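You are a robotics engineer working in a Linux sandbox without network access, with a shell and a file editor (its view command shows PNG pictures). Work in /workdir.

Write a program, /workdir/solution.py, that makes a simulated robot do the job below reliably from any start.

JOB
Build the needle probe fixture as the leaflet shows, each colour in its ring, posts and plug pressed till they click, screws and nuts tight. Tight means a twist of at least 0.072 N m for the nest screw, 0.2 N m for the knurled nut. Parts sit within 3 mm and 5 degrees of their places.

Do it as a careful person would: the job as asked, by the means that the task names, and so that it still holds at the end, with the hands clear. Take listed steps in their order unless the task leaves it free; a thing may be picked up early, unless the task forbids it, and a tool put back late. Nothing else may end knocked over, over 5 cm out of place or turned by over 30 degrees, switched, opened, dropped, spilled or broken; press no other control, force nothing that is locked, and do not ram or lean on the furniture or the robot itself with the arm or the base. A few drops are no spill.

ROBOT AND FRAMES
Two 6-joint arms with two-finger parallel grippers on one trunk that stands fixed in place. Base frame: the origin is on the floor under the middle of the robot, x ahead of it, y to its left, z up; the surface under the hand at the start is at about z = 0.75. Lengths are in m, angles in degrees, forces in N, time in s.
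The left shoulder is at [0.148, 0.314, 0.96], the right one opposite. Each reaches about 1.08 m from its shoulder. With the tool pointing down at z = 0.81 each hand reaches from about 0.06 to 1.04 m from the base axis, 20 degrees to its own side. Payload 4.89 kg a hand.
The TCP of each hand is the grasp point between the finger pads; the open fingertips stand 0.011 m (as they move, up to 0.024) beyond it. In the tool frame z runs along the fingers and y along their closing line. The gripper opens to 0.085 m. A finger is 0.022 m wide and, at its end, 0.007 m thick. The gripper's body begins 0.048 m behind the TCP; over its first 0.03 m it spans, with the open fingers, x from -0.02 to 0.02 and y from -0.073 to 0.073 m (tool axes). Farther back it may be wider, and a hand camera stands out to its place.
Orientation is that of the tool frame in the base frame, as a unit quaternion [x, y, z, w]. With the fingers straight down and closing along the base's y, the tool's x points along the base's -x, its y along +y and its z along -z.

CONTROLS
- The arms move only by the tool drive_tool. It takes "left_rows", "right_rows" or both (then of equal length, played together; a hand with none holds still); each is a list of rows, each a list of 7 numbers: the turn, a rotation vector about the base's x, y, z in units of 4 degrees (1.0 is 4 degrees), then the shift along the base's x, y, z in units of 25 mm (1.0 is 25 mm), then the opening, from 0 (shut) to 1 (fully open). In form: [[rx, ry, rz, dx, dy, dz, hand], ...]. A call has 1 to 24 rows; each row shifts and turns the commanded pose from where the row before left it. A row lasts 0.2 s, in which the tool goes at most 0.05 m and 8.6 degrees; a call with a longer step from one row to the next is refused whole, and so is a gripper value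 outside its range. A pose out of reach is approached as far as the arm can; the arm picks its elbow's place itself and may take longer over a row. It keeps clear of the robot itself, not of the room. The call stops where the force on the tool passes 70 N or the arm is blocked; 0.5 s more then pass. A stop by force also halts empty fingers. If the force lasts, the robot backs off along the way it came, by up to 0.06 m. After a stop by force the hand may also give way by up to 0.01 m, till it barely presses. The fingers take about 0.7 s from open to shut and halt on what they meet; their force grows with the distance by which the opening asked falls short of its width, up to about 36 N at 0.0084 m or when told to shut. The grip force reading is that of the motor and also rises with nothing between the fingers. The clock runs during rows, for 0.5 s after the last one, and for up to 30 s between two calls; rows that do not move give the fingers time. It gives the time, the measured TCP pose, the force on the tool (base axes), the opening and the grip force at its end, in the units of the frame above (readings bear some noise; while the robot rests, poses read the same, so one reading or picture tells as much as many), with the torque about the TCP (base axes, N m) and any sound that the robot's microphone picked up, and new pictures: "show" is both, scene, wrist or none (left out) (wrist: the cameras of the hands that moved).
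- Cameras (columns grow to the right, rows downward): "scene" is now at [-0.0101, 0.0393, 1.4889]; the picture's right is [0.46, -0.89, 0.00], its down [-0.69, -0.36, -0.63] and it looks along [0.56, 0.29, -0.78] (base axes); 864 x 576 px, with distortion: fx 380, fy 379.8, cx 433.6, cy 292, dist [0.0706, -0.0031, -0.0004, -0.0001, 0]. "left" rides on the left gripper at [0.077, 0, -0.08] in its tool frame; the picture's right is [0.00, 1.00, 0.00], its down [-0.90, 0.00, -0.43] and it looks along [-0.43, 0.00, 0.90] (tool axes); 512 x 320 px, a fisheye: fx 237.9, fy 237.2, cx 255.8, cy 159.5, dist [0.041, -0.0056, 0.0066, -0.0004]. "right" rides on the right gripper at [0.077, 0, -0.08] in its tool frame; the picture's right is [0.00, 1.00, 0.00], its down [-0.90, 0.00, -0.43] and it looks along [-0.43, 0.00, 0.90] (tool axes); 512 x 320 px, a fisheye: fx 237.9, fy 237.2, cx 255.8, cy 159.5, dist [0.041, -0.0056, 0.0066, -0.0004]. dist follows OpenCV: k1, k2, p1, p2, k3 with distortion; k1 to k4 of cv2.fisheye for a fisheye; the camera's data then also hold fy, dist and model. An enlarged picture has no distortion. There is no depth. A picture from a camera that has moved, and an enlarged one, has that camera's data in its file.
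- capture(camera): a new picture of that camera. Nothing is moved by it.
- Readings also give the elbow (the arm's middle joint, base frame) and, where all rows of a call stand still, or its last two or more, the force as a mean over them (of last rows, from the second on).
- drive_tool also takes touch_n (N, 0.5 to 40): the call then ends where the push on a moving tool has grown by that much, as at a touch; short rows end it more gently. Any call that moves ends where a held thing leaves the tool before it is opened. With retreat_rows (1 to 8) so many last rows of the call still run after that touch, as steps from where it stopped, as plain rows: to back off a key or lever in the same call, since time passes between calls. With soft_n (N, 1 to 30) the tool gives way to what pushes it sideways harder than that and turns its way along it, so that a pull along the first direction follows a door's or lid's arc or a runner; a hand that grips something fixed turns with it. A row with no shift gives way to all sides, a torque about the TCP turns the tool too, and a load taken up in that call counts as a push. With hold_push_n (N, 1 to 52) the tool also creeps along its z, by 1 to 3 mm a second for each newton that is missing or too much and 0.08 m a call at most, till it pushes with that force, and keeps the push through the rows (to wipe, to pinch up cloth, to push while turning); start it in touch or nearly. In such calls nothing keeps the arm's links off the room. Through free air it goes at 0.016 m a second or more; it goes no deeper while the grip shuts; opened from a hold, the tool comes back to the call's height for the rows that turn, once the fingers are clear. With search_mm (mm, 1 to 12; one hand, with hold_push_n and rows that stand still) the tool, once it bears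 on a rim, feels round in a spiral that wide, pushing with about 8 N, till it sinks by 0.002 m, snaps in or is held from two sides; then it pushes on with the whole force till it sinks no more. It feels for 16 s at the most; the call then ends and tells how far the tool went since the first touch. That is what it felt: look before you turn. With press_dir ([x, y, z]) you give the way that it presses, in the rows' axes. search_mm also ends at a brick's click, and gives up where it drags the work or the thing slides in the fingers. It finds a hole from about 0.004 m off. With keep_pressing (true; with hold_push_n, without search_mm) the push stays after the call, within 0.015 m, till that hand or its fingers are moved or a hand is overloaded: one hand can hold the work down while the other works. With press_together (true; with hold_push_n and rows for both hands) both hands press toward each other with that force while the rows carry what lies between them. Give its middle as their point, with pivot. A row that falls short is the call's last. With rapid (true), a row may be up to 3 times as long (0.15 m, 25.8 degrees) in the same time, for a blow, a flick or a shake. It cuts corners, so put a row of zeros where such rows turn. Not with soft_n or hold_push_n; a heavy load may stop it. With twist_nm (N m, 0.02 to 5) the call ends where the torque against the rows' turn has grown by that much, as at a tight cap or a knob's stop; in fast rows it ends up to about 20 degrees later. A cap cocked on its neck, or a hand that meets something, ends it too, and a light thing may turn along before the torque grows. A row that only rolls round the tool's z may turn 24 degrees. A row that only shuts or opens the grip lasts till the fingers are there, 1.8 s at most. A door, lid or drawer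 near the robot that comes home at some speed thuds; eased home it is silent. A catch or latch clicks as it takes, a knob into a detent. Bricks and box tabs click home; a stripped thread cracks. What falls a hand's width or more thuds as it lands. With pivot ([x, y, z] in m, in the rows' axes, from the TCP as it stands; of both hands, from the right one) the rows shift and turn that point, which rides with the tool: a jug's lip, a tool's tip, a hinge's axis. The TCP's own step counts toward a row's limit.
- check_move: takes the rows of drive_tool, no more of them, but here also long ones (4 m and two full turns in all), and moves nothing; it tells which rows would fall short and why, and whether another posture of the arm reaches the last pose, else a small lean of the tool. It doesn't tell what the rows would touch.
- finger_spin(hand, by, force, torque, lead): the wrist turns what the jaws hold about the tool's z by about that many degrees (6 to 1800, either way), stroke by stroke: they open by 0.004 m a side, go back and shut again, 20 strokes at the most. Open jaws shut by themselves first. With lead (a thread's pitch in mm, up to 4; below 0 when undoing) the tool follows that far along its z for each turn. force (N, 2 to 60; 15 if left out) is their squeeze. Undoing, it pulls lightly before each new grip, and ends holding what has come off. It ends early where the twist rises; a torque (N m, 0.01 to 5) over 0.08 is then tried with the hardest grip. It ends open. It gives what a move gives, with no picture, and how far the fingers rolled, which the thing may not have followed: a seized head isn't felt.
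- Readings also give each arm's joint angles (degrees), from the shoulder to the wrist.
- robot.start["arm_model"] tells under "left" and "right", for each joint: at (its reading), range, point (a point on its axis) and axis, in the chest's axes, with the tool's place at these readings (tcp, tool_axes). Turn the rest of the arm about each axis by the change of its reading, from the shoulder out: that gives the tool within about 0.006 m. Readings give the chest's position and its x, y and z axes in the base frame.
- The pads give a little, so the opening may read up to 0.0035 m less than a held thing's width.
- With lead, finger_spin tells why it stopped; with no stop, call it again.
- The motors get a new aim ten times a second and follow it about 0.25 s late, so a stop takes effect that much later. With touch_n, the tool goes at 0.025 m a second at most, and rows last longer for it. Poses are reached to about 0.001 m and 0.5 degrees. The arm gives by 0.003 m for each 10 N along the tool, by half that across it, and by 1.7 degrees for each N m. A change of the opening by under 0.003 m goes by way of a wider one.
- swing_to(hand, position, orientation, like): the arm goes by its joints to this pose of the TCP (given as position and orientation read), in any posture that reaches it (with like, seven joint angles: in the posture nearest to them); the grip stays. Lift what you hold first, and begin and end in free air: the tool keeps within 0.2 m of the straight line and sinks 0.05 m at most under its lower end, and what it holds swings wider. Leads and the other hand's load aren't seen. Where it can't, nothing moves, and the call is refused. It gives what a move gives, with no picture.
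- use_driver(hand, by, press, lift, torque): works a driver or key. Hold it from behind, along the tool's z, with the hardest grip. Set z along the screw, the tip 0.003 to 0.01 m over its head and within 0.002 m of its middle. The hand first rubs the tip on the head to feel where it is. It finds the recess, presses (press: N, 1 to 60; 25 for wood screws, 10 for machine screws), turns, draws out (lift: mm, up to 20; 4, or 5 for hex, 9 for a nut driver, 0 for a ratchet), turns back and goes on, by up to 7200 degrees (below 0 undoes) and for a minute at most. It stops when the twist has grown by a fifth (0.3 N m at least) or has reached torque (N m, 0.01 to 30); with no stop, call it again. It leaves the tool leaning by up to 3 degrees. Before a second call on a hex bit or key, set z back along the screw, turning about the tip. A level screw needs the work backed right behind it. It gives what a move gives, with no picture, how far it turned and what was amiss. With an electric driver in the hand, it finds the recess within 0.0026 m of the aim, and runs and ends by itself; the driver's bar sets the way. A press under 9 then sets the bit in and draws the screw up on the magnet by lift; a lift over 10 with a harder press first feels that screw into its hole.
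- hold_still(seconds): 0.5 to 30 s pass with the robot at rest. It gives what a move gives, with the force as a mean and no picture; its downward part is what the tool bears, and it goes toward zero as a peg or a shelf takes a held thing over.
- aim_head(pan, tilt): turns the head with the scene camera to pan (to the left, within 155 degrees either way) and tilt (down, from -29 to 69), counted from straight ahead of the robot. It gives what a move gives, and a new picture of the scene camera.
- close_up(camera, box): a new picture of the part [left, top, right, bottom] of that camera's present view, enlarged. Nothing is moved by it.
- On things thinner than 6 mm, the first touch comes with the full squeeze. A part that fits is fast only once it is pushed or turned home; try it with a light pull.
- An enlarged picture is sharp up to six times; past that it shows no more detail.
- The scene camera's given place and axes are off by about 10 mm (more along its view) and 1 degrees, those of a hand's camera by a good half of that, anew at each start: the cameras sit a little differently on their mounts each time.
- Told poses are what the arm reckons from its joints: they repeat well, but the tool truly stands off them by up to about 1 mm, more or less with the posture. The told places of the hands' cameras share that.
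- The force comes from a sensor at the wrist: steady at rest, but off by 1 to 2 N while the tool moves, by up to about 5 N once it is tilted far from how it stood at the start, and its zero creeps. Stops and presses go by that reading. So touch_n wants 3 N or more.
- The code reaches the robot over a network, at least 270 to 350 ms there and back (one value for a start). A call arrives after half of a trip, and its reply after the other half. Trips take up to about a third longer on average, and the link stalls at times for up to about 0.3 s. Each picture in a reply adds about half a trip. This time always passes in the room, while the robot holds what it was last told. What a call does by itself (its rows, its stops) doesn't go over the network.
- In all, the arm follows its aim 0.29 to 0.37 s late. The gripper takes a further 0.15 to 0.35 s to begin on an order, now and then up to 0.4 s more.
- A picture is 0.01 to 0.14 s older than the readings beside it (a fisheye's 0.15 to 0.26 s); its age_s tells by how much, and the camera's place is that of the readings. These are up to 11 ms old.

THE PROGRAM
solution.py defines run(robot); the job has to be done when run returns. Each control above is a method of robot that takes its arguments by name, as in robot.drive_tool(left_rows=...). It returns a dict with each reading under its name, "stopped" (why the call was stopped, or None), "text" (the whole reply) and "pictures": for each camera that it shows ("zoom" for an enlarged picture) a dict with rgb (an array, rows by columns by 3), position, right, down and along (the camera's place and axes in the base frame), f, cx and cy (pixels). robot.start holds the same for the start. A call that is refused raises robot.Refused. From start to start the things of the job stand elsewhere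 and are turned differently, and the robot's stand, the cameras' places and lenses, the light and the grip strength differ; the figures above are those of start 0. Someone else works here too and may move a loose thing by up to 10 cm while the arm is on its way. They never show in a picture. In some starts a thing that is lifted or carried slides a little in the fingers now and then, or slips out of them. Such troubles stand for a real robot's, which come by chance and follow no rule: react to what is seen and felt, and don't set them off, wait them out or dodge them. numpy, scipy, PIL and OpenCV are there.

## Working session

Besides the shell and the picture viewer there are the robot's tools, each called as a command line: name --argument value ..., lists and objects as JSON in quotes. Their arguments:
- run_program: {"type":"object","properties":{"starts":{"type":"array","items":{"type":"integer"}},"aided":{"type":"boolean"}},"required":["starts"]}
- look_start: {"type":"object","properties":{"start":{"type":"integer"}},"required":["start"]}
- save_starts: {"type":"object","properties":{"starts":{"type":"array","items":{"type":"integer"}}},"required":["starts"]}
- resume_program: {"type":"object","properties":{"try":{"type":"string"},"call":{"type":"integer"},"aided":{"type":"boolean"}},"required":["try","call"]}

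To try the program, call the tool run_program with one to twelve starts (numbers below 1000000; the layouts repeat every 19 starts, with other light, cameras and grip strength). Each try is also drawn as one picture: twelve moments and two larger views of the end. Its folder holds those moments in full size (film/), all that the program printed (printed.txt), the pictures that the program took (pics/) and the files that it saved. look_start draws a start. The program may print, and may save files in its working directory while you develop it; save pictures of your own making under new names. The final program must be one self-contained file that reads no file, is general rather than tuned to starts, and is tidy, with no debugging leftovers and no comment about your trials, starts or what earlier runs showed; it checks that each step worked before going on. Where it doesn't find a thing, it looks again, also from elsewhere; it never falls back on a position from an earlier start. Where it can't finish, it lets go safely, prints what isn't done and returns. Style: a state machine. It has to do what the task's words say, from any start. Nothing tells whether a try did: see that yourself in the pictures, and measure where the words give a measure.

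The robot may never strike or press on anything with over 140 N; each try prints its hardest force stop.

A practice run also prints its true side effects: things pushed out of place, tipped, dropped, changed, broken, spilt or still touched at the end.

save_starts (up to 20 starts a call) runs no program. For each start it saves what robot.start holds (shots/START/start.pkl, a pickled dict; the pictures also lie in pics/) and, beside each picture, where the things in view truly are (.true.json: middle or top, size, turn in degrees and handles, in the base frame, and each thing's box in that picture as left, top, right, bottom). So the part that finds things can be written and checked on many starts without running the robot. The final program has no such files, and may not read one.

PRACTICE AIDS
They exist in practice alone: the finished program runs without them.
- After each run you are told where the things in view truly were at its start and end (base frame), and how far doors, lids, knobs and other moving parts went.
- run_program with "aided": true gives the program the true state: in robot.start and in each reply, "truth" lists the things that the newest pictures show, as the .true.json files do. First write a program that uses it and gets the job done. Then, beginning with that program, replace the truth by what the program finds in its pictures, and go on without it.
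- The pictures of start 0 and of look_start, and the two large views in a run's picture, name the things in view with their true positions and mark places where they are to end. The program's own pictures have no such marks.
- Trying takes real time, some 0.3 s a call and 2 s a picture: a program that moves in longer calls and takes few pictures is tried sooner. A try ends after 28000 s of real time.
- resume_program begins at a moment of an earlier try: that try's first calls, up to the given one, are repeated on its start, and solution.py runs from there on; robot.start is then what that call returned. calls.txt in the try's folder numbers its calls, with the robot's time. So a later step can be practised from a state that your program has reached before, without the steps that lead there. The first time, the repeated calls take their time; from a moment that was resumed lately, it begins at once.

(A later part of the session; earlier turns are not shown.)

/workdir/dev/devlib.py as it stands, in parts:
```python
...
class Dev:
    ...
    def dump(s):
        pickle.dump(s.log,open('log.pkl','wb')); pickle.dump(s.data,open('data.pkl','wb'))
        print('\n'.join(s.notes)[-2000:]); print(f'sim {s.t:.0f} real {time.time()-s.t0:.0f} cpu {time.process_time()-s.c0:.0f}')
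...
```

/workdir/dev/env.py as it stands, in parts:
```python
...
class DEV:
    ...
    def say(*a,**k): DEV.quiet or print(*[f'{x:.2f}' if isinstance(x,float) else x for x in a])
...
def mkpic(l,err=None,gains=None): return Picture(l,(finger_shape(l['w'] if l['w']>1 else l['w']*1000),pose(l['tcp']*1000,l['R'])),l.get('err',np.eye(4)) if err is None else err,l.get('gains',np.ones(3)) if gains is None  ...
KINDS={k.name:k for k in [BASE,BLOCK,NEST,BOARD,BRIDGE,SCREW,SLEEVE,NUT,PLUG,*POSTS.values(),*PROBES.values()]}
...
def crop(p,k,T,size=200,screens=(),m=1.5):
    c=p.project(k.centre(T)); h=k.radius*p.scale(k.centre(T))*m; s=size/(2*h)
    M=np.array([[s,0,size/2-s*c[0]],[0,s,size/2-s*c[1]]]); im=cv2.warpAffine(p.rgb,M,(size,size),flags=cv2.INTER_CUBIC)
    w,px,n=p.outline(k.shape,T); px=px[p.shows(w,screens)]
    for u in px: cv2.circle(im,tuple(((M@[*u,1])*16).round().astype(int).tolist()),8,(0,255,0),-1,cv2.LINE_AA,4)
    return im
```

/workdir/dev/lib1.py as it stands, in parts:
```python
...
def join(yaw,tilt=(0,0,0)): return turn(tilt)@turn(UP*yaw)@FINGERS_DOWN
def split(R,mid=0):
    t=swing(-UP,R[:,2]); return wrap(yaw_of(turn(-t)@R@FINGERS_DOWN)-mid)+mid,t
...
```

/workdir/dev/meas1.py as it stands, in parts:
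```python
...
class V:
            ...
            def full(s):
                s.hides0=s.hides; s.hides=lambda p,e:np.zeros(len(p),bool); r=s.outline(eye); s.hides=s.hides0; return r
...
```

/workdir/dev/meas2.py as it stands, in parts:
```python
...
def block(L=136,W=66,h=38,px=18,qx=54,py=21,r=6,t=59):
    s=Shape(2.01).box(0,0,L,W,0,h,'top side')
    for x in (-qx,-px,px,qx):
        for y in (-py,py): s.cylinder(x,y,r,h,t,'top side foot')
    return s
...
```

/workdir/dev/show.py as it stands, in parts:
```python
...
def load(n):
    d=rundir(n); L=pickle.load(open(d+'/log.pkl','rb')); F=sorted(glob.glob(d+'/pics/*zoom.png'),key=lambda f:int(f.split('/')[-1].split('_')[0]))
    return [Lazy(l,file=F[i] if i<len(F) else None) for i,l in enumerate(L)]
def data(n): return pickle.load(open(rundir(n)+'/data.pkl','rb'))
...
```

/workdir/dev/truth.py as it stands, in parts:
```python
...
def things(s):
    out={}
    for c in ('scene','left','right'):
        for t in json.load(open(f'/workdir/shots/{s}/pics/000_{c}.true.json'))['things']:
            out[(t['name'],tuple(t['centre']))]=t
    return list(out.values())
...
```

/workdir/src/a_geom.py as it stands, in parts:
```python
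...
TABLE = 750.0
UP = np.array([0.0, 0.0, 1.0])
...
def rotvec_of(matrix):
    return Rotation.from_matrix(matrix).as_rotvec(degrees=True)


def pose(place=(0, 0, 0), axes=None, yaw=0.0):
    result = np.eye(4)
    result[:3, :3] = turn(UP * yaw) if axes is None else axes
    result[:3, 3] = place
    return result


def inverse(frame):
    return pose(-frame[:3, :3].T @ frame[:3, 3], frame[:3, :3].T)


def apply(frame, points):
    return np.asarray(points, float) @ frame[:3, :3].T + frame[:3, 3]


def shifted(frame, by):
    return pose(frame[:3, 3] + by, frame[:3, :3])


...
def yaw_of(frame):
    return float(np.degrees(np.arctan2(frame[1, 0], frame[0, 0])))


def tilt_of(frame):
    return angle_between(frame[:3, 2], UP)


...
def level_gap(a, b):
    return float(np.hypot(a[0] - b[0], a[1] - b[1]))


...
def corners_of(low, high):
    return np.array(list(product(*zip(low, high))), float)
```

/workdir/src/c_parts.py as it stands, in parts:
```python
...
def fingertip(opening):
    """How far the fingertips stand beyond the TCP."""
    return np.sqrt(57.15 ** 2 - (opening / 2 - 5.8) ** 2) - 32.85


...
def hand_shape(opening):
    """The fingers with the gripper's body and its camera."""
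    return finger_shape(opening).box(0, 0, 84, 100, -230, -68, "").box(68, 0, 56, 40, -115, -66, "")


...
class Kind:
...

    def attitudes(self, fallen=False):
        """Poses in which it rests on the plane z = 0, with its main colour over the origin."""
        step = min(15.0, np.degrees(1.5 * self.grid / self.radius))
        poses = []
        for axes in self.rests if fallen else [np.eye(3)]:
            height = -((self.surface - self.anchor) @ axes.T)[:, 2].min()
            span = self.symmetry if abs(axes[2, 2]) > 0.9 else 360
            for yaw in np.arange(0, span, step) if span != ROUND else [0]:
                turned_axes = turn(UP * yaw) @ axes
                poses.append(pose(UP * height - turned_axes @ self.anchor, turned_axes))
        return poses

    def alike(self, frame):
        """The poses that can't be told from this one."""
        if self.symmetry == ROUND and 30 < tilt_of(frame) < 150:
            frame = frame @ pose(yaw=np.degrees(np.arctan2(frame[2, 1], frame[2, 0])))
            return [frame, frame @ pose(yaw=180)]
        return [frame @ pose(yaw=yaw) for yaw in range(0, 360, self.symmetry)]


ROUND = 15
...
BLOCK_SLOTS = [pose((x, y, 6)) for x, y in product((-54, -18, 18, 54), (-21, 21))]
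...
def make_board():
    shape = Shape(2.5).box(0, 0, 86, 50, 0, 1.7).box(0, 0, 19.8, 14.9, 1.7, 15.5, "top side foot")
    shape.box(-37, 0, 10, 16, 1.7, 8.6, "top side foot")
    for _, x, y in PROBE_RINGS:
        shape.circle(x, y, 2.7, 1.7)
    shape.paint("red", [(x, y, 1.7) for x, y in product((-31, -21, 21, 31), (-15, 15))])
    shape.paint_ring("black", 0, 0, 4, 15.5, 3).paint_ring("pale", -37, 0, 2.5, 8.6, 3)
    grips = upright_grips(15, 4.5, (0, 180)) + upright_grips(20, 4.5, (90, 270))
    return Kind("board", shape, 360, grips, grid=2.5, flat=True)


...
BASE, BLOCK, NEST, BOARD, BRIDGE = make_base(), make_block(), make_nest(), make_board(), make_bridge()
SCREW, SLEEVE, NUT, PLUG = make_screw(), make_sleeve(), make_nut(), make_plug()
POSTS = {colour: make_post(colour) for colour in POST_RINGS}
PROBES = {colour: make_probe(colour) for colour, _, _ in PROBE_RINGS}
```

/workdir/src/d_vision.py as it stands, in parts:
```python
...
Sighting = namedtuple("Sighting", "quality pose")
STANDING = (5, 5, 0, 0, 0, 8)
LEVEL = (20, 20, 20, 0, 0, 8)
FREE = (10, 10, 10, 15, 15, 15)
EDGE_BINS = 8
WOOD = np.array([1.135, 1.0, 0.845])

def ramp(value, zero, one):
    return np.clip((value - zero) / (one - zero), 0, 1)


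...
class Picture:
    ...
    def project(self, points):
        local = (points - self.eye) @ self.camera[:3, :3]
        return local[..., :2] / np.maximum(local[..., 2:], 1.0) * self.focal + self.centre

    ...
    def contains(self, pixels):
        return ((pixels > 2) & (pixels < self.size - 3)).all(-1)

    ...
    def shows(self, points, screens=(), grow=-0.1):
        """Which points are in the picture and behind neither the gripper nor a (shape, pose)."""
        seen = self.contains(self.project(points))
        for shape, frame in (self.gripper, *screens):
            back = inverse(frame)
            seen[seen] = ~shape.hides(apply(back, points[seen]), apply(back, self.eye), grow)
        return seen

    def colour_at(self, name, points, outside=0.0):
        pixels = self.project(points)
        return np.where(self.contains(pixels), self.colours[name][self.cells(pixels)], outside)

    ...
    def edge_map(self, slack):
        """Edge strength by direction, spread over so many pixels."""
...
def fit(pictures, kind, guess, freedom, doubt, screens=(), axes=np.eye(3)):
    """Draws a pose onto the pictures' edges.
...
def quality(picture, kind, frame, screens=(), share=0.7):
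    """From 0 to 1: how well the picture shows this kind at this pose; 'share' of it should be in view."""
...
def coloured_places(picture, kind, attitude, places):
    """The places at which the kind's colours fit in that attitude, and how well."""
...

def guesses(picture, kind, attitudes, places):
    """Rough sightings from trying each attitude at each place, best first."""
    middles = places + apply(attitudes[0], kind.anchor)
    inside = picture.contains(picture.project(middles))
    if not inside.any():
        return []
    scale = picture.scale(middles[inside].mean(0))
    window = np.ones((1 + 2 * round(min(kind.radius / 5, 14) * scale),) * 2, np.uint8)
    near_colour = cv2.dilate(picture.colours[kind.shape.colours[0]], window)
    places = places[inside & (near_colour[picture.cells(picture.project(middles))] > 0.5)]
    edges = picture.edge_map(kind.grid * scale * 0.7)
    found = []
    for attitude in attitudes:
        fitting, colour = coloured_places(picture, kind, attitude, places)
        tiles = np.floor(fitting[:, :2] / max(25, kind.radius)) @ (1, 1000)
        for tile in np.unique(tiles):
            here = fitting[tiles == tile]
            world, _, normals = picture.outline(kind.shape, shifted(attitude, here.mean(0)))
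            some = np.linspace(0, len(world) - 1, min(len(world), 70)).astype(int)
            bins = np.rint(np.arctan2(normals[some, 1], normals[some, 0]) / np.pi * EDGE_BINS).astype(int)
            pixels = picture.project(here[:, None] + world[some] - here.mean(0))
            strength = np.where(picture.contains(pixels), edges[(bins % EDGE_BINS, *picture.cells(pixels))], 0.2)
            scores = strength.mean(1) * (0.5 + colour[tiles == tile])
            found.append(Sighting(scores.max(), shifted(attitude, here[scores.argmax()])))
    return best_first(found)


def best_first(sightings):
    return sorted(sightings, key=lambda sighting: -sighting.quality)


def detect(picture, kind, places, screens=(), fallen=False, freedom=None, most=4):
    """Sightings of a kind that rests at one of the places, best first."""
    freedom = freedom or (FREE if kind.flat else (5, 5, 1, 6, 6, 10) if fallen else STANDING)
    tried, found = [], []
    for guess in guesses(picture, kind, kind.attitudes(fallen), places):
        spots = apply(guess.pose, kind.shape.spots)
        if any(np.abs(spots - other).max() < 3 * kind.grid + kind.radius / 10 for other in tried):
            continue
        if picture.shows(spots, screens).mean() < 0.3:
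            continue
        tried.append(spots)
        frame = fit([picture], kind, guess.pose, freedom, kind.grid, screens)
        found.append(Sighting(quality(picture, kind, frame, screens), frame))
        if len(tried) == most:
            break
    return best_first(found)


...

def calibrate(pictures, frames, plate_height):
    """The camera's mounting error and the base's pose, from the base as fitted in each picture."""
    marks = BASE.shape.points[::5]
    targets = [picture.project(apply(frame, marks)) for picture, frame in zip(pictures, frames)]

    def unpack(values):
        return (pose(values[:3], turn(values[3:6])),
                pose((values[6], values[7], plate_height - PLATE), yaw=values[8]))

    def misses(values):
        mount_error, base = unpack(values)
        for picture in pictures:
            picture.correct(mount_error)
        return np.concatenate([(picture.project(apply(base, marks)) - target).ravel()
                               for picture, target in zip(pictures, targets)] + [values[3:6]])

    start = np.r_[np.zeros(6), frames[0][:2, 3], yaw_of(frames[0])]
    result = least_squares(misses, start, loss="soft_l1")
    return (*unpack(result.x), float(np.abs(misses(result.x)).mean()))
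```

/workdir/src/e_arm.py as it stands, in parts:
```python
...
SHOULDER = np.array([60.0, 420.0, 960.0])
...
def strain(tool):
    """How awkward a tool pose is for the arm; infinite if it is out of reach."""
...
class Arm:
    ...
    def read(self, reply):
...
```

```bash
cd /workdir; cat > src/f_bench.py <<'E'
# ---------------------------------------------------------------- the bench

Plan = namedtuple("Plan", "cost grip tool opening goal")
CELL = 4.0
GRID = np.stack(np.meshgrid(np.arange(300, 1200, CELL), np.arange(-260, 1040, CELL), [0.0], indexing="ij"), -1)[:, :, 0]
UNSEEN, BARE, COVERED, CLUTTER = range(4)
FAINTEST, PLAIN = 0.36, 0.42
RELEASE_GAP = 5.0


def cells_of(points):
    index = np.rint((np.asarray(points)[..., :2] - GRID[0, 0, :2]) / CELL)
    return tuple(np.moveaxis(np.clip(index, 0, np.array(GRID.shape[:2]) - 1).astype(int), -1, 0))


def morph(mask, operation, across):
    disc = cv2.getStructuringElement(cv2.MORPH_ELLIPSE, (int(across / CELL) | 1,) * 2)
    return cv2.morphologyEx(mask.astype(np.uint8), operation, disc) > 0


class Thing:
    def __init__(self, kind, frame):
        self.kind, self.pose, self.loose = kind, frame, bool(kind.grips)

    def centre(self):
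        return self.kind.centre(self.pose)

    def surface(self):
        return apply(self.pose, self.kind.surface)

    def distance(self, points):
        return self.kind.shape.distance(apply(inverse(self.pose), points))


class Bench:
    """What is known to be where, and how the hand can get at it."""

    def __init__(self):
        self.table = TABLE
        self.things = []
        self.ground = np.full(GRID.shape[:2], UNSEEN)
        self.walls = np.zeros((0, 3))
        self.failed_tools, self.missed_places = [], []

    def loose(self, kind):
        return [thing for thing in self.things if thing.kind is kind and thing.loose]

    def others(self, *but):
        return [thing for thing in self.things if thing not in but]

    def screens(self, *but):
        return [(thing.kind.shape, thing.pose) for thing in self.others(*but)]

    def forget(self, thing):
        self.things = self.others(thing)

    def heights(self, *but):
        """For each cell of the table, the top of what is known to be there."""
        tops = np.full(GRID.shape[:2], self.table)
        for thing in self.others(*but):
            points = thing.surface()
            np.maximum.at(tops, cells_of(points), points[:, 2])
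        return cv2.morphologyEx(tops, cv2.MORPH_CLOSE, np.ones((3, 3)))

    def note_ground(self, pictures):
        """Marks where the table is bare, and where it holds something that is no part of the kit."""
        cells, bare = GRID + UP * self.table, np.zeros(GRID.shape[:2], bool)
        for picture in pictures:
            seen = picture.shows(cells, grow=2)
            bare |= seen & (picture.colour_at("wood", cells) > 0.5)
            odd = seen & ~bare
            self.ground[odd & (self.ground == UNSEEN)] = COVERED
            odd[odd] = picture.shows(cells[odd], self.screens(), grow=4)
            self.ground[odd] = CLUTTER
        self.ground[bare] = BARE

    def note_walls(self):
        """Takes whatever is large and stands behind bare table, as the leaflet does, for a wall."""
        unknown = morph(np.isin(self.ground, (UNSEEN, CLUTTER)), cv2.MORPH_CLOSE, 12)
        count, labels, stats, _ = cv2.connectedComponentsWithStats((~unknown).astype(np.uint8))
        unknown |= stats[labels, cv2.CC_STAT_AREA] * CELL ** 2 < 60 ** 2
        large = morph(unknown, cv2.MORPH_OPEN, 110)
        large = morph(large, cv2.MORPH_DILATE, 44) & morph(unknown, cv2.MORPH_OPEN, 12)
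        foot = large & ~morph(large, cv2.MORPH_ERODE, 12) & np.maximum.accumulate(self.ground == BARE, axis=0)
        self.walls = (GRID[foot][::2, None] + np.outer(self.table + np.arange(0, 330, 10), UP)).reshape(-1, 3)

    def empty_slots(self):
        """Poses in the probe block at which no probe is known to be."""
        slots = [block.pose @ slot for block in self.things if block.kind is BLOCK for slot in BLOCK_SLOTS]
        return [slot for slot in slots
                if all(thing.distance(apply(slot, [UP * 43]))[0] > 0 for thing in self.things)]

    def is_free(self, kind, frame):
        """Whether a thing could be there: nothing else is, and close looks haven't ruled it out."""
        points = apply(frame, kind.surface[::3])
        return (all((thing.distance(points) < -1.5).mean() < 0.15 for thing in self.things)
                and all(np.linalg.norm(thing.centre() - kind.centre(frame)) > 8 for thing in self.things)
                and sum(level_gap(place, kind.centre(frame)) < 10 for place in self.missed_places) < 2)

    def discover(self, pictures, kind, count=1, fallen=False):
        """Adds up to so many further things of a kind that the pictures show, and returns them."""
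        places = GRID + self.heights()[..., None] * UP
        places = places[(self.ground != UNSEEN) & (fallen | (places[..., 2] < self.table + 1))]
        found = [sighting for picture in pictures
                 for sighting in detect(picture, kind, places, self.screens(), fallen)]
        added = []
        DEV.say('  disc', kind.name, [(round(s.quality, 2), s.pose[:3, 3].round().tolist(), round(tilt_of(s.pose)), self.is_free(kind, s.pose)) for s in best_first(found)[:6]])  #dev
        for sighting in best_first(found):
            if len(added) < count and sighting.quality > FAINTEST and self.is_free(kind, sighting.pose):
                added.append(Thing(kind, sighting.pose))
                added[-1].quality = sighting.quality  #dev
                self.things.append(added[-1])
        self.rival = next(((s.quality, s.pose[:2, 3]) for s in best_first(found) if self.is_free(kind, s.pose)), (0, 0))  #dev
        return added

    def discover_probes(self, pictures):
        """Adds the probes that the pictures show in their block."""
        for slot in self.empty_slots():
            found = []
            for picture, kind in product(pictures, PROBES.values()):
                if picture.colour_at(kind.shape.colours[0], apply(slot, kind.shape.spots)).mean() > 0.3:
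                    frame = fit([picture], kind, slot, STANDING, 2, self.screens())
                    found.append((quality(picture, kind, frame, self.screens()), Thing(kind, frame)))
            best, thing = max(found, key=lambda option: option[0], default=(0, None))
            if best > FAINTEST:
                thing.quality = best  #dev
                self.things.append(thing)

    def lying_on(self, thing):
        """A loose thing that lies on this one, if any."""
        tops = self.heights(*self.others(thing))
        for other in self.others(thing):
            points = other.surface()
            over = tops[cells_of(points)] > self.table
            if other.loose and over.sum() > 20 and points[over, 2].min() > thing.pose[2, 3] + 3:
                return other
        return None

    def propped_up(self):
        """The largest loose flat thing that isn't flat on the table, and so may hide another."""
        propped = [thing for thing in self.things
                   if thing.loose and thing.kind.flat and thing.pose[2, 3] > self.table + 3]
        return max(propped, key=lambda thing: thing.kind.radius, default=None)

    def spare_places(self, thing, attitudes, near):
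        """For each attitude, a pose on the bare table with as much room round it as can be had."""
        taken = (self.ground != BARE) | (self.heights() > self.table)
        room = CELL * cv2.distanceTransform((~morph(taken, cv2.MORPH_OPEN, 8)).astype(np.uint8), cv2.DIST_L2, 5)
        places = GRID[::4, ::4].reshape(-1, 3) + UP * self.table
        poses = []
        for attitude in attitudes:
            outline = apply(attitude, thing.kind.surface[::len(thing.kind.surface) // 100 + 1])
            least = room[cells_of(places[:, None] + outline)].min(1)
            best = np.argmax(np.minimum(least, 70) - np.linalg.norm(places - near, axis=1) / 10)
            if least[best] > 12:
                poses.append(shifted(attitude, places[best]))
        return poses

    def crowding(self, tool, width, opening, solids):
        """How tight it is round the hand in this pose; infinite if it would touch something."""
        hand = hand_shape(opening)
        tool = tool @ pose((0, 0, max(fingertip(width) - fingertip(opening), 0)))

        def clearance(points, reach):
            near = points[np.abs(points[:, :2] - tool[:2, 3]).max(1) < reach]
            return hand.distance(apply(inverse(tool), near)).min(initial=99)

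        reach = 110 + 3 * (180 - tilt_of(tool))
        gap = min(clearance(solids, reach), clearance(self.walls, reach) - 2)
        lowest = min(apply(tool, corners_of(*box))[:, 2].min() for box in hand.boxes)
        if gap < 0.3 or lowest < self.table + 0.6:
            return np.inf
        clutter = GRID[self.ground == CLUTTER] + UP * self.table
        failures = sum(np.linalg.norm(failed[:3, 3] - tool[:3, 3]) < 12
                       and np.linalg.norm(rotvec_of(failed[:3, :3] @ tool[:3, :3].T)) < 40
                       for failed in self.failed_tools)
        return (12 / (1 + min(gap, 11)) - 1 + 8 * failures
                + 7 * ramp(clearance(clutter + UP * 14, reach), 6, -1)
                + 3 * ramp(clearance(clutter + UP * 35, reach), 6, -1))

    def best_hold(self, frames, grip, opening, solids):
        """The cost and the pose of the easiest of a part's poses to hold it in with this grip."""
        best = (np.inf, None)
        for cost, frame in sorted(((strain(frame @ grip.tool), frame) for frame in frames), key=lambda x: x[0]):
            if cost >= best[0] - 0.5:
                break
            cost += self.crowding(frame @ grip.tool, grip.width, opening, solids)
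            best = min(best, (cost, frame), key=lambda option: option[0])
        return best

    def solids(self, *but):
        return np.vstack([thing.surface() for thing in self.others(*but)])

    def plan(self, thing, goals):
        """The easiest way to take a thing and put it at one of the goals, or None."""
        kind, solids = thing.kind, self.solids(thing)
        goals = [frame for goal in goals for frame in kind.alike(goal)]
        best = Plan(np.inf, *[None] * 4)
        for grip, (spare, extra) in product(kind.grips, ((14, 0), (7, 2))):
            if grip.cost + extra >= best.cost - 1:
                continue
            taking, source = self.best_hold(kind.alike(thing.pose), grip, grip.width + spare, solids)
            cost = grip.cost + extra + taking
            if cost < best.cost:
                putting, goal = self.best_hold(goals, grip, grip.width + RELEASE_GAP, solids)
                if cost + putting < best.cost:
                    best = Plan(cost + putting, grip, source @ grip.tool, grip.width + spare, goal)
        return best if best.grip else None


E
python3 - <<'E'
s=open('/workdir/src/d_vision.py').read()
old=s[s.index("def guesses(picture"):s.index("def best_first(")]
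new='''def likely_places(picture, kind, attitude, places):
    """A finer grid round those places at which the kind's main colour is about, and the scale there."""
    anchors = places + apply(attitude, kind.anchor)
    pixels = picture.project(anchors)
    inside = picture.contains(pixels)
    if not inside.any():
        return places[inside], 1.0
    scale = picture.scale(anchors[inside].mean(0))
    window = np.ones((1 + 2 * round((CELL / 2 + min(kind.radius / 6, 12)) * scale),) * 2, np.uint8)
    about = cv2.dilate(picture.colours[kind.shape.colours[0]], window)[picture.cells(pixels)] > 0.5
    parts = round(CELL / kind.grid)
    finer = [(x, y, 0) for x, y in product(((np.arange(parts) + 0.5) / parts - 0.5) * CELL, repeat=2)]
    return (places[inside & about, None] + finer).reshape(-1, 3), scale


def edge_scores(picture, edges, outline, places, count):
    """The mean edge strength at so many of an outline's points, if it is moved by each of the places."""
    world, _, normals = (part[np.linspace(0, len(part) - 1, count).astype(int)] for part in outline)
    bins = np.rint(np.arctan2(normals[:, 1], normals[:, 0]) / np.pi * EDGE_BINS).astype(int) % EDGE_BINS
    pixels = picture.project(places[:, None] + world)
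    return np.where(picture.contains(pixels), edges[(bins, *picture.cells(pixels))], 0.2).mean(1)


def guesses(picture, kind, attitudes, places):
    """Rough sightings from trying each of some equally high attitudes at each place."""
    places, scale = likely_places(picture, kind, attitudes[0], places)
    found = []
    for attitude in attitudes if len(places) else ():
        fitting, colour = coloured_places(picture, kind, attitude, places)
        edges = picture.edge_map(kind.grid * scale * 0.7)
        tiles = np.floor(fitting[:, :2] / max(25, kind.radius)) @ (1, 1000)
        for tile in np.unique(tiles):
            here = np.flatnonzero(tiles == tile)
            middle = fitting[here].mean(0)
            outline = picture.outline(kind.shape, shifted(attitude, middle))
            for count in (14, 70):
                scores = edge_scores(picture, edges, outline, fitting[here] - middle, count) * (0.5 + colour[here])
                here = here[np.argsort(-scores)[:20]]
            found.append(Sighting(scores.max(), shifted(attitude, fitting[here[0]])))
    return found


'''
s=s.replace(old,new)
old=s[s.index("def detect(picture"):s.index("def calibrate(")]
new='''def detect(picture, kind, places, screens=(), fallen=False):
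    """Sightings of a kind that stands, or if fallen also lies, near one of the places; best first."""
    found = []
    for axes in [np.eye(3)] + kind.rests * fallen:
        tried = []
        for guess in best_first(guesses(picture, kind, kind.attitudes(axes), places)):
            spots = apply(guess.pose, kind.shape.spots)
            known = any(np.abs(spots - other).max() < 3 * kind.grid + kind.radius / 10 for other in tried)
            if known or picture.shows(spots, screens).mean() < 0.3:
                continue
            tried.append(spots)
            found.append(sight(picture, kind, guess.pose, usual_freedom(kind, guess.pose), kind.grid, screens))
            if len(tried) == 4:
                break
    return best_first(found)


def usual_freedom(kind, frame):
    return LEVEL if kind is BLOCK else FREE if kind.flat else STANDING if tilt_of(frame) < 1 else FALLEN


def sight(picture, kind, guess, freedom, doubt, screens=(), axes=np.eye(3)):
    frame = fit([picture], kind, guess, freedom, doubt, screens, axes)
    return Sighting(quality(picture, kind, frame, screens), frame)


def grid_around(point, radius, height):
    offsets = np.arange(-radius, radius + 1, CELL)
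    return np.array([(point[0] + x, point[1] + y, height) for x, y in product(offsets, offsets)])


'''
s=s.replace(old,new)
s=s.replace("EDGE_BINS = 8\n","FALLEN = (5, 5, 1.5, 8, 8, 10)\nEDGE_BINS = 8\nCELL = 4.0\n")
open('/workdir/src/d_vision.py','w').write(s)
s=open('/workdir/src/f_bench.py').read().replace("CELL = 4.0\n","")
open('/workdir/src/f_bench.py','w').write(s)
s=open('/workdir/src/c_parts.py').read()
old=s[s.index("    def attitudes("):s.index("    def alike(")]
new='''    def attitudes(self, axes, step=None):
        """Poses in which it rests this way up on the plane z = 0, with its main colour over the origin."""
        step = step or min(15.0, np.degrees(1.5 * self.grid / self.radius))
        height = -((self.surface - self.anchor) @ axes.T)[:, 2].min()
        span = self.symmetry if abs(axes[2, 2]) > 0.9 else 360
        return [pose(UP * height, yaw=yaw) @ pose(-axes @ self.anchor, axes)
                for yaw in (np.arange(0, span, step) if span != ROUND else [0])]

'''
s=s.replace(old,new).replace("grid=3,","grid=4,").replace("grid=3)","grid=4)").replace("grid=2.5,","grid=3,")
open('/workdir/src/c_parts.py','w').write(s)
E
cat > dev/v2.py <<'E'
from env import *
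STOCK=((BLOCK,1),(BRIDGE,1),(NEST,1),(BOARD,1),(PLUG,1),(NUT,2),(POSTS['red'],1),(POSTS['black'],1),(SLEEVE,2),(SCREW,2))
def stock(r):
    L=load(r); D=data(r); P=[mkpic(l,D['err'],D['gains']) for l in L[:8]]
    b=Bench(); b.table=D['base'][2,3]; b.things.append(Thing(BASE,D['base'])); DEV.quiet=True; out=[]
    for kind,n in STOCK:
        t=time.time(); A=b.discover(P,kind,n)
        out.append(f"{kind.name} {time.time()-t:.0f}s "+' '.join(f"{a.quality:.2f}@{a.pose[0,3]:.0f},{a.pose[1,3]:.0f}"+(f",{a.pose[2,3]-b.table:.0f}y{yaw_of(a.pose):.0f}t{tilt_of(a.pose):.0f}" if kind.flat else '') for a in A)+(' MISSING' if len(A)<n else '')+(f" ({b.rival[0]:.2f}@{b.rival[1][0]:.0f},{b.rival[1][1]:.0f})" if b.rival[0]>0.25 else ''))
        if kind is BLOCK:
            b.discover_probes(P); out.append(' '.join(f'{t.kind.name[0]}{t.quality:.2f}' for t in b.things[2:]))
    t=time.time(); b.note_ground(P); b.note_walls(); print(r,'; '.join(out),f'{time.time()-t:.0f}s')
    pickle.dump(dict(things=[(t.kind.name,t.pose) for t in b.things],ground=b.ground,table=b.table),open(f'/tmp/bench_{r}.pkl','wb'))
    return b,P
def bench(r):
    d=pickle.load(open(f'/tmp/bench_{r}.pkl','rb')); b=Bench(); b.table=d['table']; b.ground=d['ground']; b.things=[Thing(KINDS[n],T) for n,T in d['things']]; b.note_walls(); return b
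def gmap(b):
    im=np.array([[0,0,0],[200,180,140],[120,120,160],[200,60,60]],np.uint8)[b.ground]; im[b.heights()>b.table+.1]=(60,160,255); im[cells_of(b.walls)]=(0,255,0); return im[::-1,::-1]
if __name__=='__main__':
    for r in sys.argv[1:]: stock(r)
E
cd dev; export OMP_NUM_THREADS=1; (python3 v2.py 11_1 11_2 11_13 11_18 >/tmp/o1 2>&1 & python3 v2.py 11_5 11_6 11_8 11_14 >/tmp/o2 2>&1; wait); cat /tmp/o1 /tmp/o2
```

```text
11_1 probe block 0s  MISSING; ; bridge 0s  MISSING; nest 0s  MISSING; board 0s  MISSING; plug 0s  MISSING; nut 0s  MISSING; red post 0s  MISSING; black post 0s  MISSING; sleeve 0s  MISSING; screw 0s  MISSING 0s
11_2 probe block 0s  MISSING; ; bridge 0s  MISSING; nest 0s  MISSING; board 0s  MISSING; plug 0s  MISSING; nut 0s  MISSING; red post 0s  MISSING; black post 0s  MISSING; sleeve 0s  MISSING; screw 0s  MISSING 0s
11_13 probe block 0s  MISSING; ; bridge 0s  MISSING; nest 0s  MISSING; board 0s  MISSING; plug 0s  MISSING; nut 0s  MISSING; red post 0s  MISSING; black post 0s  MISSING; sleeve 0s  MISSING; screw 0s  MISSING 0s
11_18 probe block 0s  MISSING; ; bridge 0s  MISSING; nest 0s  MISSING; board 0s  MISSING; plug 0s  MISSING; nut 0s  MISSING; red post 0s  MISSING; black post 0s  MISSING; sleeve 0s  MISSING; screw 0s  MISSING 0s
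11_5 probe block 0s  MISSING; ; bridge 0s  MISSING; nest 0s  MISSING; board 0s  MISSING; plug 0s  MISSING; nut 0s  MISSING; red post 0s  MISSING; black post 0s  MISSING; sleeve 0s  MISSING; screw 0s  MISSING 0s
11_6 probe block 0s  MISSING; ; bridge 0s  MISSING; nest 0s  MISSING; board 0s  MISSING; plug 0s  MISSING; nut 0s  MISSING; red post 0s  MISSING; black post 0s  MISSING; sleeve 0s  MISSING; screw 0s  MISSING 0s
11_8 probe block 0s  MISSING; ; bridge 0s  MISSING; nest 0s  MISSING; board 0s  MISSING; plug 0s  MISSING; nut 0s  MISSING; red post 0s  MISSING; black post 0s  MISSING; sleeve 0s  MISSING; screw 0s  MISSING 0s
11_14 probe block 0s  MISSING; ; bridge 0s  MISSING; nest 0s  MISSING; board 0s  MISSING; plug 0s  MISSING; nut 0s  MISSING; red post 0s  MISSING; black post 0s  MISSING; sleeve 0s  MISSING; screw 0s  MISSING 0s
```

```bash
cd /workdir; python3 - <<'E'
s=open('/workdir/src/f_bench.py').read()
s=s.replace("places = places[(self.ground != UNSEEN) & (fallen | (places[..., 2] < self.table + 1))]","places = places[WITHIN_REACH & (fallen | (places[..., 2] < self.table + 1))]")
s=s.replace("UNSEEN, BARE,","WITHIN_REACH = np.linalg.norm(GRID[..., :2] - SHOULDER[:2], axis=-1) < 1080\nUNSEEN, BARE,",1)
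open('/workdir/src/f_bench.py','w').write(s)
E
cd dev; export OMP_NUM_THREADS=1; (python3 v2.py 11_1 11_2 11_13 11_18 >/tmp/o1 2>&1 & python3 v2.py 11_5 11_6 11_8 11_14 >/tmp/o2 2>&1; wait); cat /tmp/o1 /tmp/o2
python3 - <<'E'
from v2 import *
tile([lab(gmap(bench(r)),r,.5) for r in '11_1 11_2 11_13 11_18 11_5 11_6 11_8 11_14'.split()],3,size=520)
E
```

```text
11_1 probe block 6s 0.74@722,152 (0.54@778,585); g0.70 b0.52 y0.89 y0.88 r0.76 r0.78 g0.70 w0.90; bridge 3s 0.88@724,594,8y-85t4; nest 9s 0.88@601,416,1y146t1 (0.60@583,428); board 3s 0.76@612,632,2y91t1; plug 1s 0.74@819,20 (0.38@827,23); nut 1s 0.81@622,277 0.80@711,3 (0.36@612,277); red post 1s 0.72@989,109 (0.28@979,113); black post 3s 0.84@537,205 (0.43@808,523); sleeve 4s 0.88@656,512 0.79@872,503 (0.41@1064,344); screw 4s 0.65@860,204 0.61@626,67 (0.46@1074,413) 1s
11_2 probe block 7s 0.47@743,87 (0.33@829,587); g0.63 b0.44 y0.85 y0.85 r0.71 r0.73 g0.62 w0.88; bridge 3s 0.80@873,674,9y38t7; nest 6s 0.84@565,441,-2y60t3 (0.59@575,455); board 3s 0.76@659,811,-2y131t1; plug 1s 0.69@577,244; nut 1s 0.69@962,26 0.69@678,-39 (0.26@873,-206); red post 1s 0.76@662,157 (0.30@671,789); black post 2s 0.74@671,418 (0.42@867,526); sleeve 3s 0.85@644,271 0.82@643,211 (0.42@1024,270); screw 4s 0.59@650,12 0.59@678,322 (0.45@1126,270) 0s
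11_13 probe block 6s 0.65@618,102 (0.46@596,94); g0.79 b0.65 y0.84 y0.89 r0.85 r0.80 g0.70 w0.91; bridge 3s 0.86@518,485,13y99t0; nest 9s 0.55@1068,568,13y69t11 (0.53@1030,429); board 2s 0.77@539,778,9y167t9; plug 1s 0.67@551,218 (0.32@560,214); nut 1s 0.74@516,304 0.38@888,-1 (0.35@773,-213); red post 1s 0.80@791,353 (0.28@801,356); black post 2s 0.80@819,436 (0.42@713,520); sleeve 4s 0.79@802,572 0.78@594,542 (0.44@891,200); screw 4s 0.62@834,360 0.60@706,-41 (0.52@719,194) 0s
11_18 probe block 5s 0.69@631,152 (0.45@701,138); g0.79 b0.62 y0.88 y0.90 r0.80 r0.82 g0.82 w0.91; bridge 2s 0.82@796,655,8y163t17; nest 8s 0.89@464,455,0y142t0 (0.53@897,501); board 3s 0.83@446,582,-0y-21t0; plug 1s 0.65@811,-86; nut 1s 0.69@594,-28 0.68@488,16 (0.28@772,-245); red post 1s 0.76@711,-2; black post 4s 0.74@776,434 (0.41@712,520); sleeve 4s 0.78@836,360 0.76@711,794 (0.43@893,267); screw 6s 0.64@558,169 0.63@560,131 (0.57@1075,428) 1s
11_5 probe block 7s 0.70@735,171 (0.52@701,171); g0.68 b0.53 y0.87 y0.88 r0.73 r0.76 g0.69 w0.92; bridge 3s 0.83@755,640,9y-13t4; nest 7s 0.85@635,620,0y24t3 (0.79@646,618); board 3s 0.80@626,502,-1y-161t1 (0.37@701,553); plug 1s 0.71@631,68 (0.34@618,66); nut 1s 0.76@758,28 0.70@571,146 (0.27@877,-156); red post 2s 0.81@800,57 (0.33@647,498); black post 3s 0.78@624,340 (0.39@792,710); sleeve 4s 0.77@866,519 0.72@571,398 (0.42@986,224); screw 3s 0.62@698,53 0.60@843,51 (0.52@1085,331) 0s
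11_6 probe block 7s 0.72@676,169 (0.52@830,576); g0.76 b0.56 y0.90 y0.87 r0.75 r0.81 g0.75 w0.90; bridge 2s 0.88@507,605,13y-66t0; nest 6s 0.53@1005,467,2y1t1 (0.52@1035,254); board 4s 0.80@803,641,7y-162t9 (0.46@789,637); plug 1s 0.72@568,341 (0.33@578,343); nut 1s 0.66@541,107 0.51@892,56 (0.31@823,-197); red post 1s 0.81@595,282 (0.35@755,643); black post 2s 0.81@819,120 (0.36@872,335); sleeve 3s 0.90@625,512 0.78@675,545 (0.43@961,203); screw 4s 0.60@580,146 0.59@840,449 (0.53@1066,304) 0s
11_8 probe block 8s 0.75@724,114 (0.42@800,136); r0.42 g0.45 w0.50; bridge 3s 0.87@533,467,13y-26t0; nest 7s 0.58@1069,211,-17y87t2 (0.54@1006,164); board 3s 0.78@668,745,1y-40t2; plug 2s 0.73@709,-11 (0.37@715,-1); nut 1s 0.72@603,319 0.71@745,-69 (0.30@875,-205); red post 1s 0.81@871,444; black post 2s 0.82@533,126 (0.43@773,46); sleeve 4s 0.89@663,302 0.79@883,360 (0.42@1011,283); screw 4s 0.61@710,-94 0.60@821,-45 (0.44@819,158) 0s
11_14 probe block 6s 0.63@719,125 (0.47@732,176); g0.37 y0.41 y0.41; bridge 3s 0.85@597,416,13y175t0; nest 6s 0.56@1020,181,34y17t12 (0.51@1027,170); board 3s 0.78@821,593,1y129t2 (0.29@793,588); plug 1s 0.64@792,-7; nut 1s 0.77@579,64 0.74@640,-13 (0.32@886,-217); red post 1s 0.83@601,239; black post 3s 0.80@532,154 (0.45@766,500); sleeve 3s 0.78@879,416 0.77@921,334 (0.46@1010,269); screw 4s 0.61@561,238 0.57@725,-62 (0.48@1126,272) 0s
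```

View /tmp/a.png

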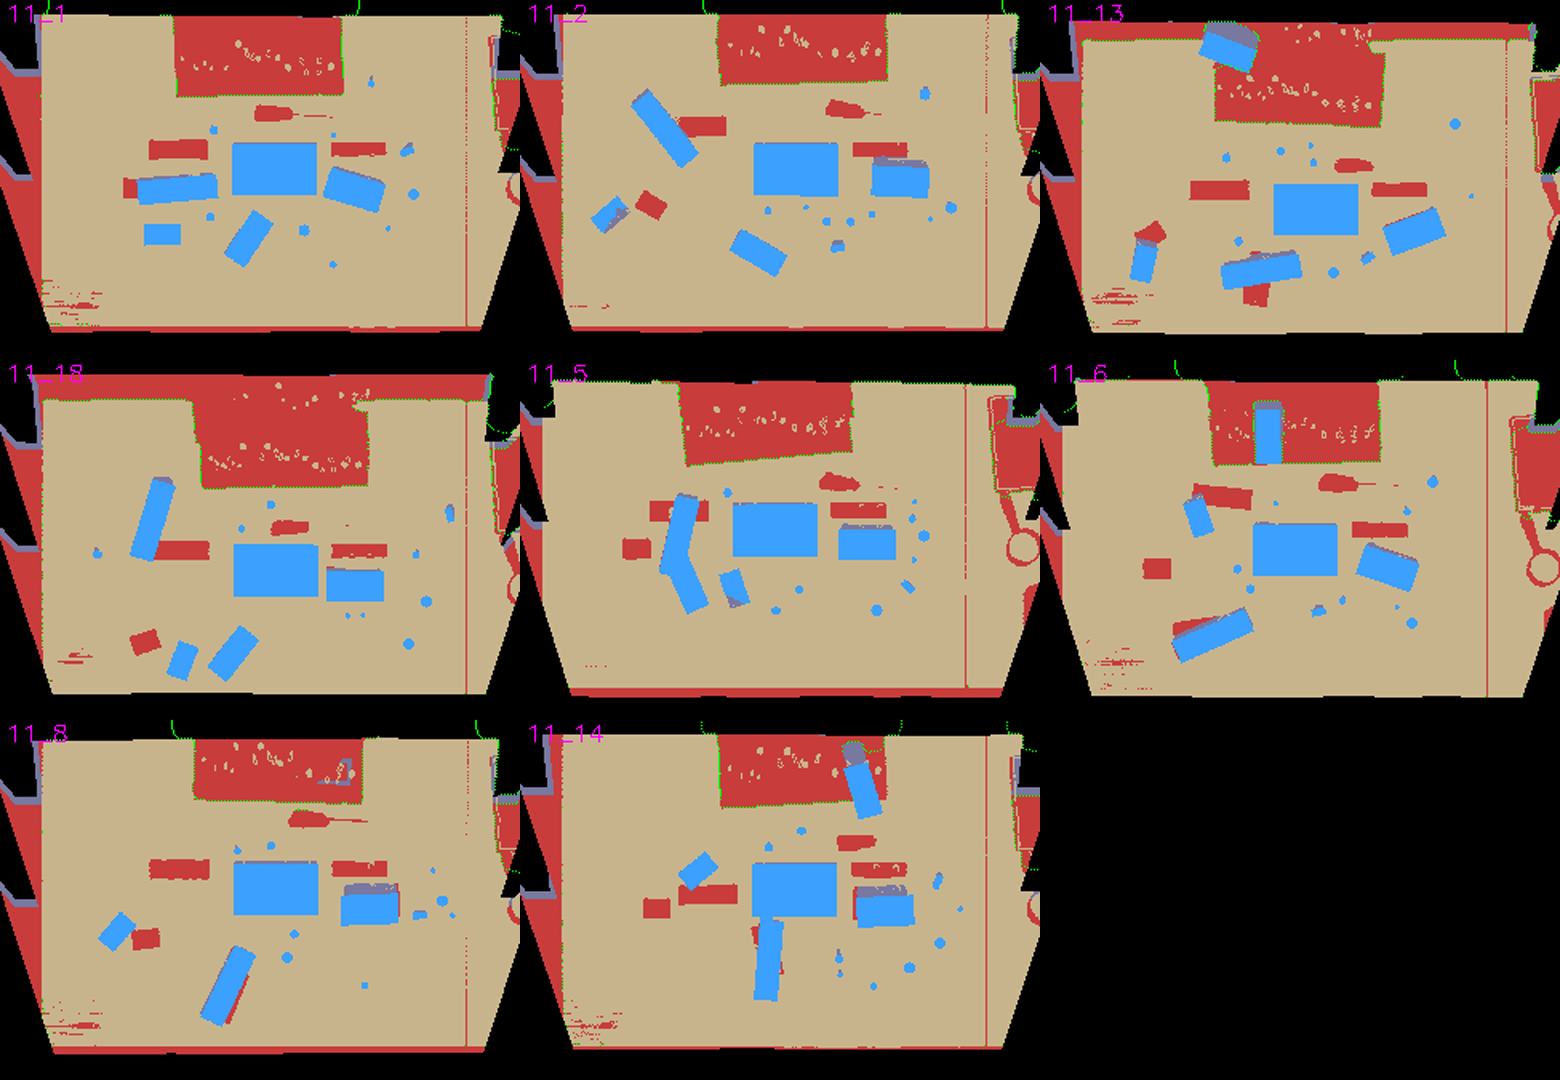

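```bash
cd /workdir/dev; python3 - <<'E'
from v2 import *
ims=[]
for r,names in (('11_13',('nut','screw')),('11_6',('nut','plug'))):
    L=load(r); D=data(r); P=[mkpic(l,D['err'],D['gains']) for l in L[:8]]; b=bench(r)
    for t in b.things:
        if t.kind.name in names:
            for p in P:
                if p.contains(p.project(t.centre())):
                    s=sight(p,t.kind,t.pose,STANDING,2); ims.append(lab(crop(p,t.kind,s.pose,160),f'{s.quality:.2f}',.5))
                    rgb=p.rgb; p.rgb=(np.dstack([p.colours[t.kind.shape.colours[0]]]*3)*255).astype(np.uint8); ims.append(crop(p,t.kind,s.pose,160)); p.rgb=rgb
tile(ims,10)
E
```

```text
(no output)
```

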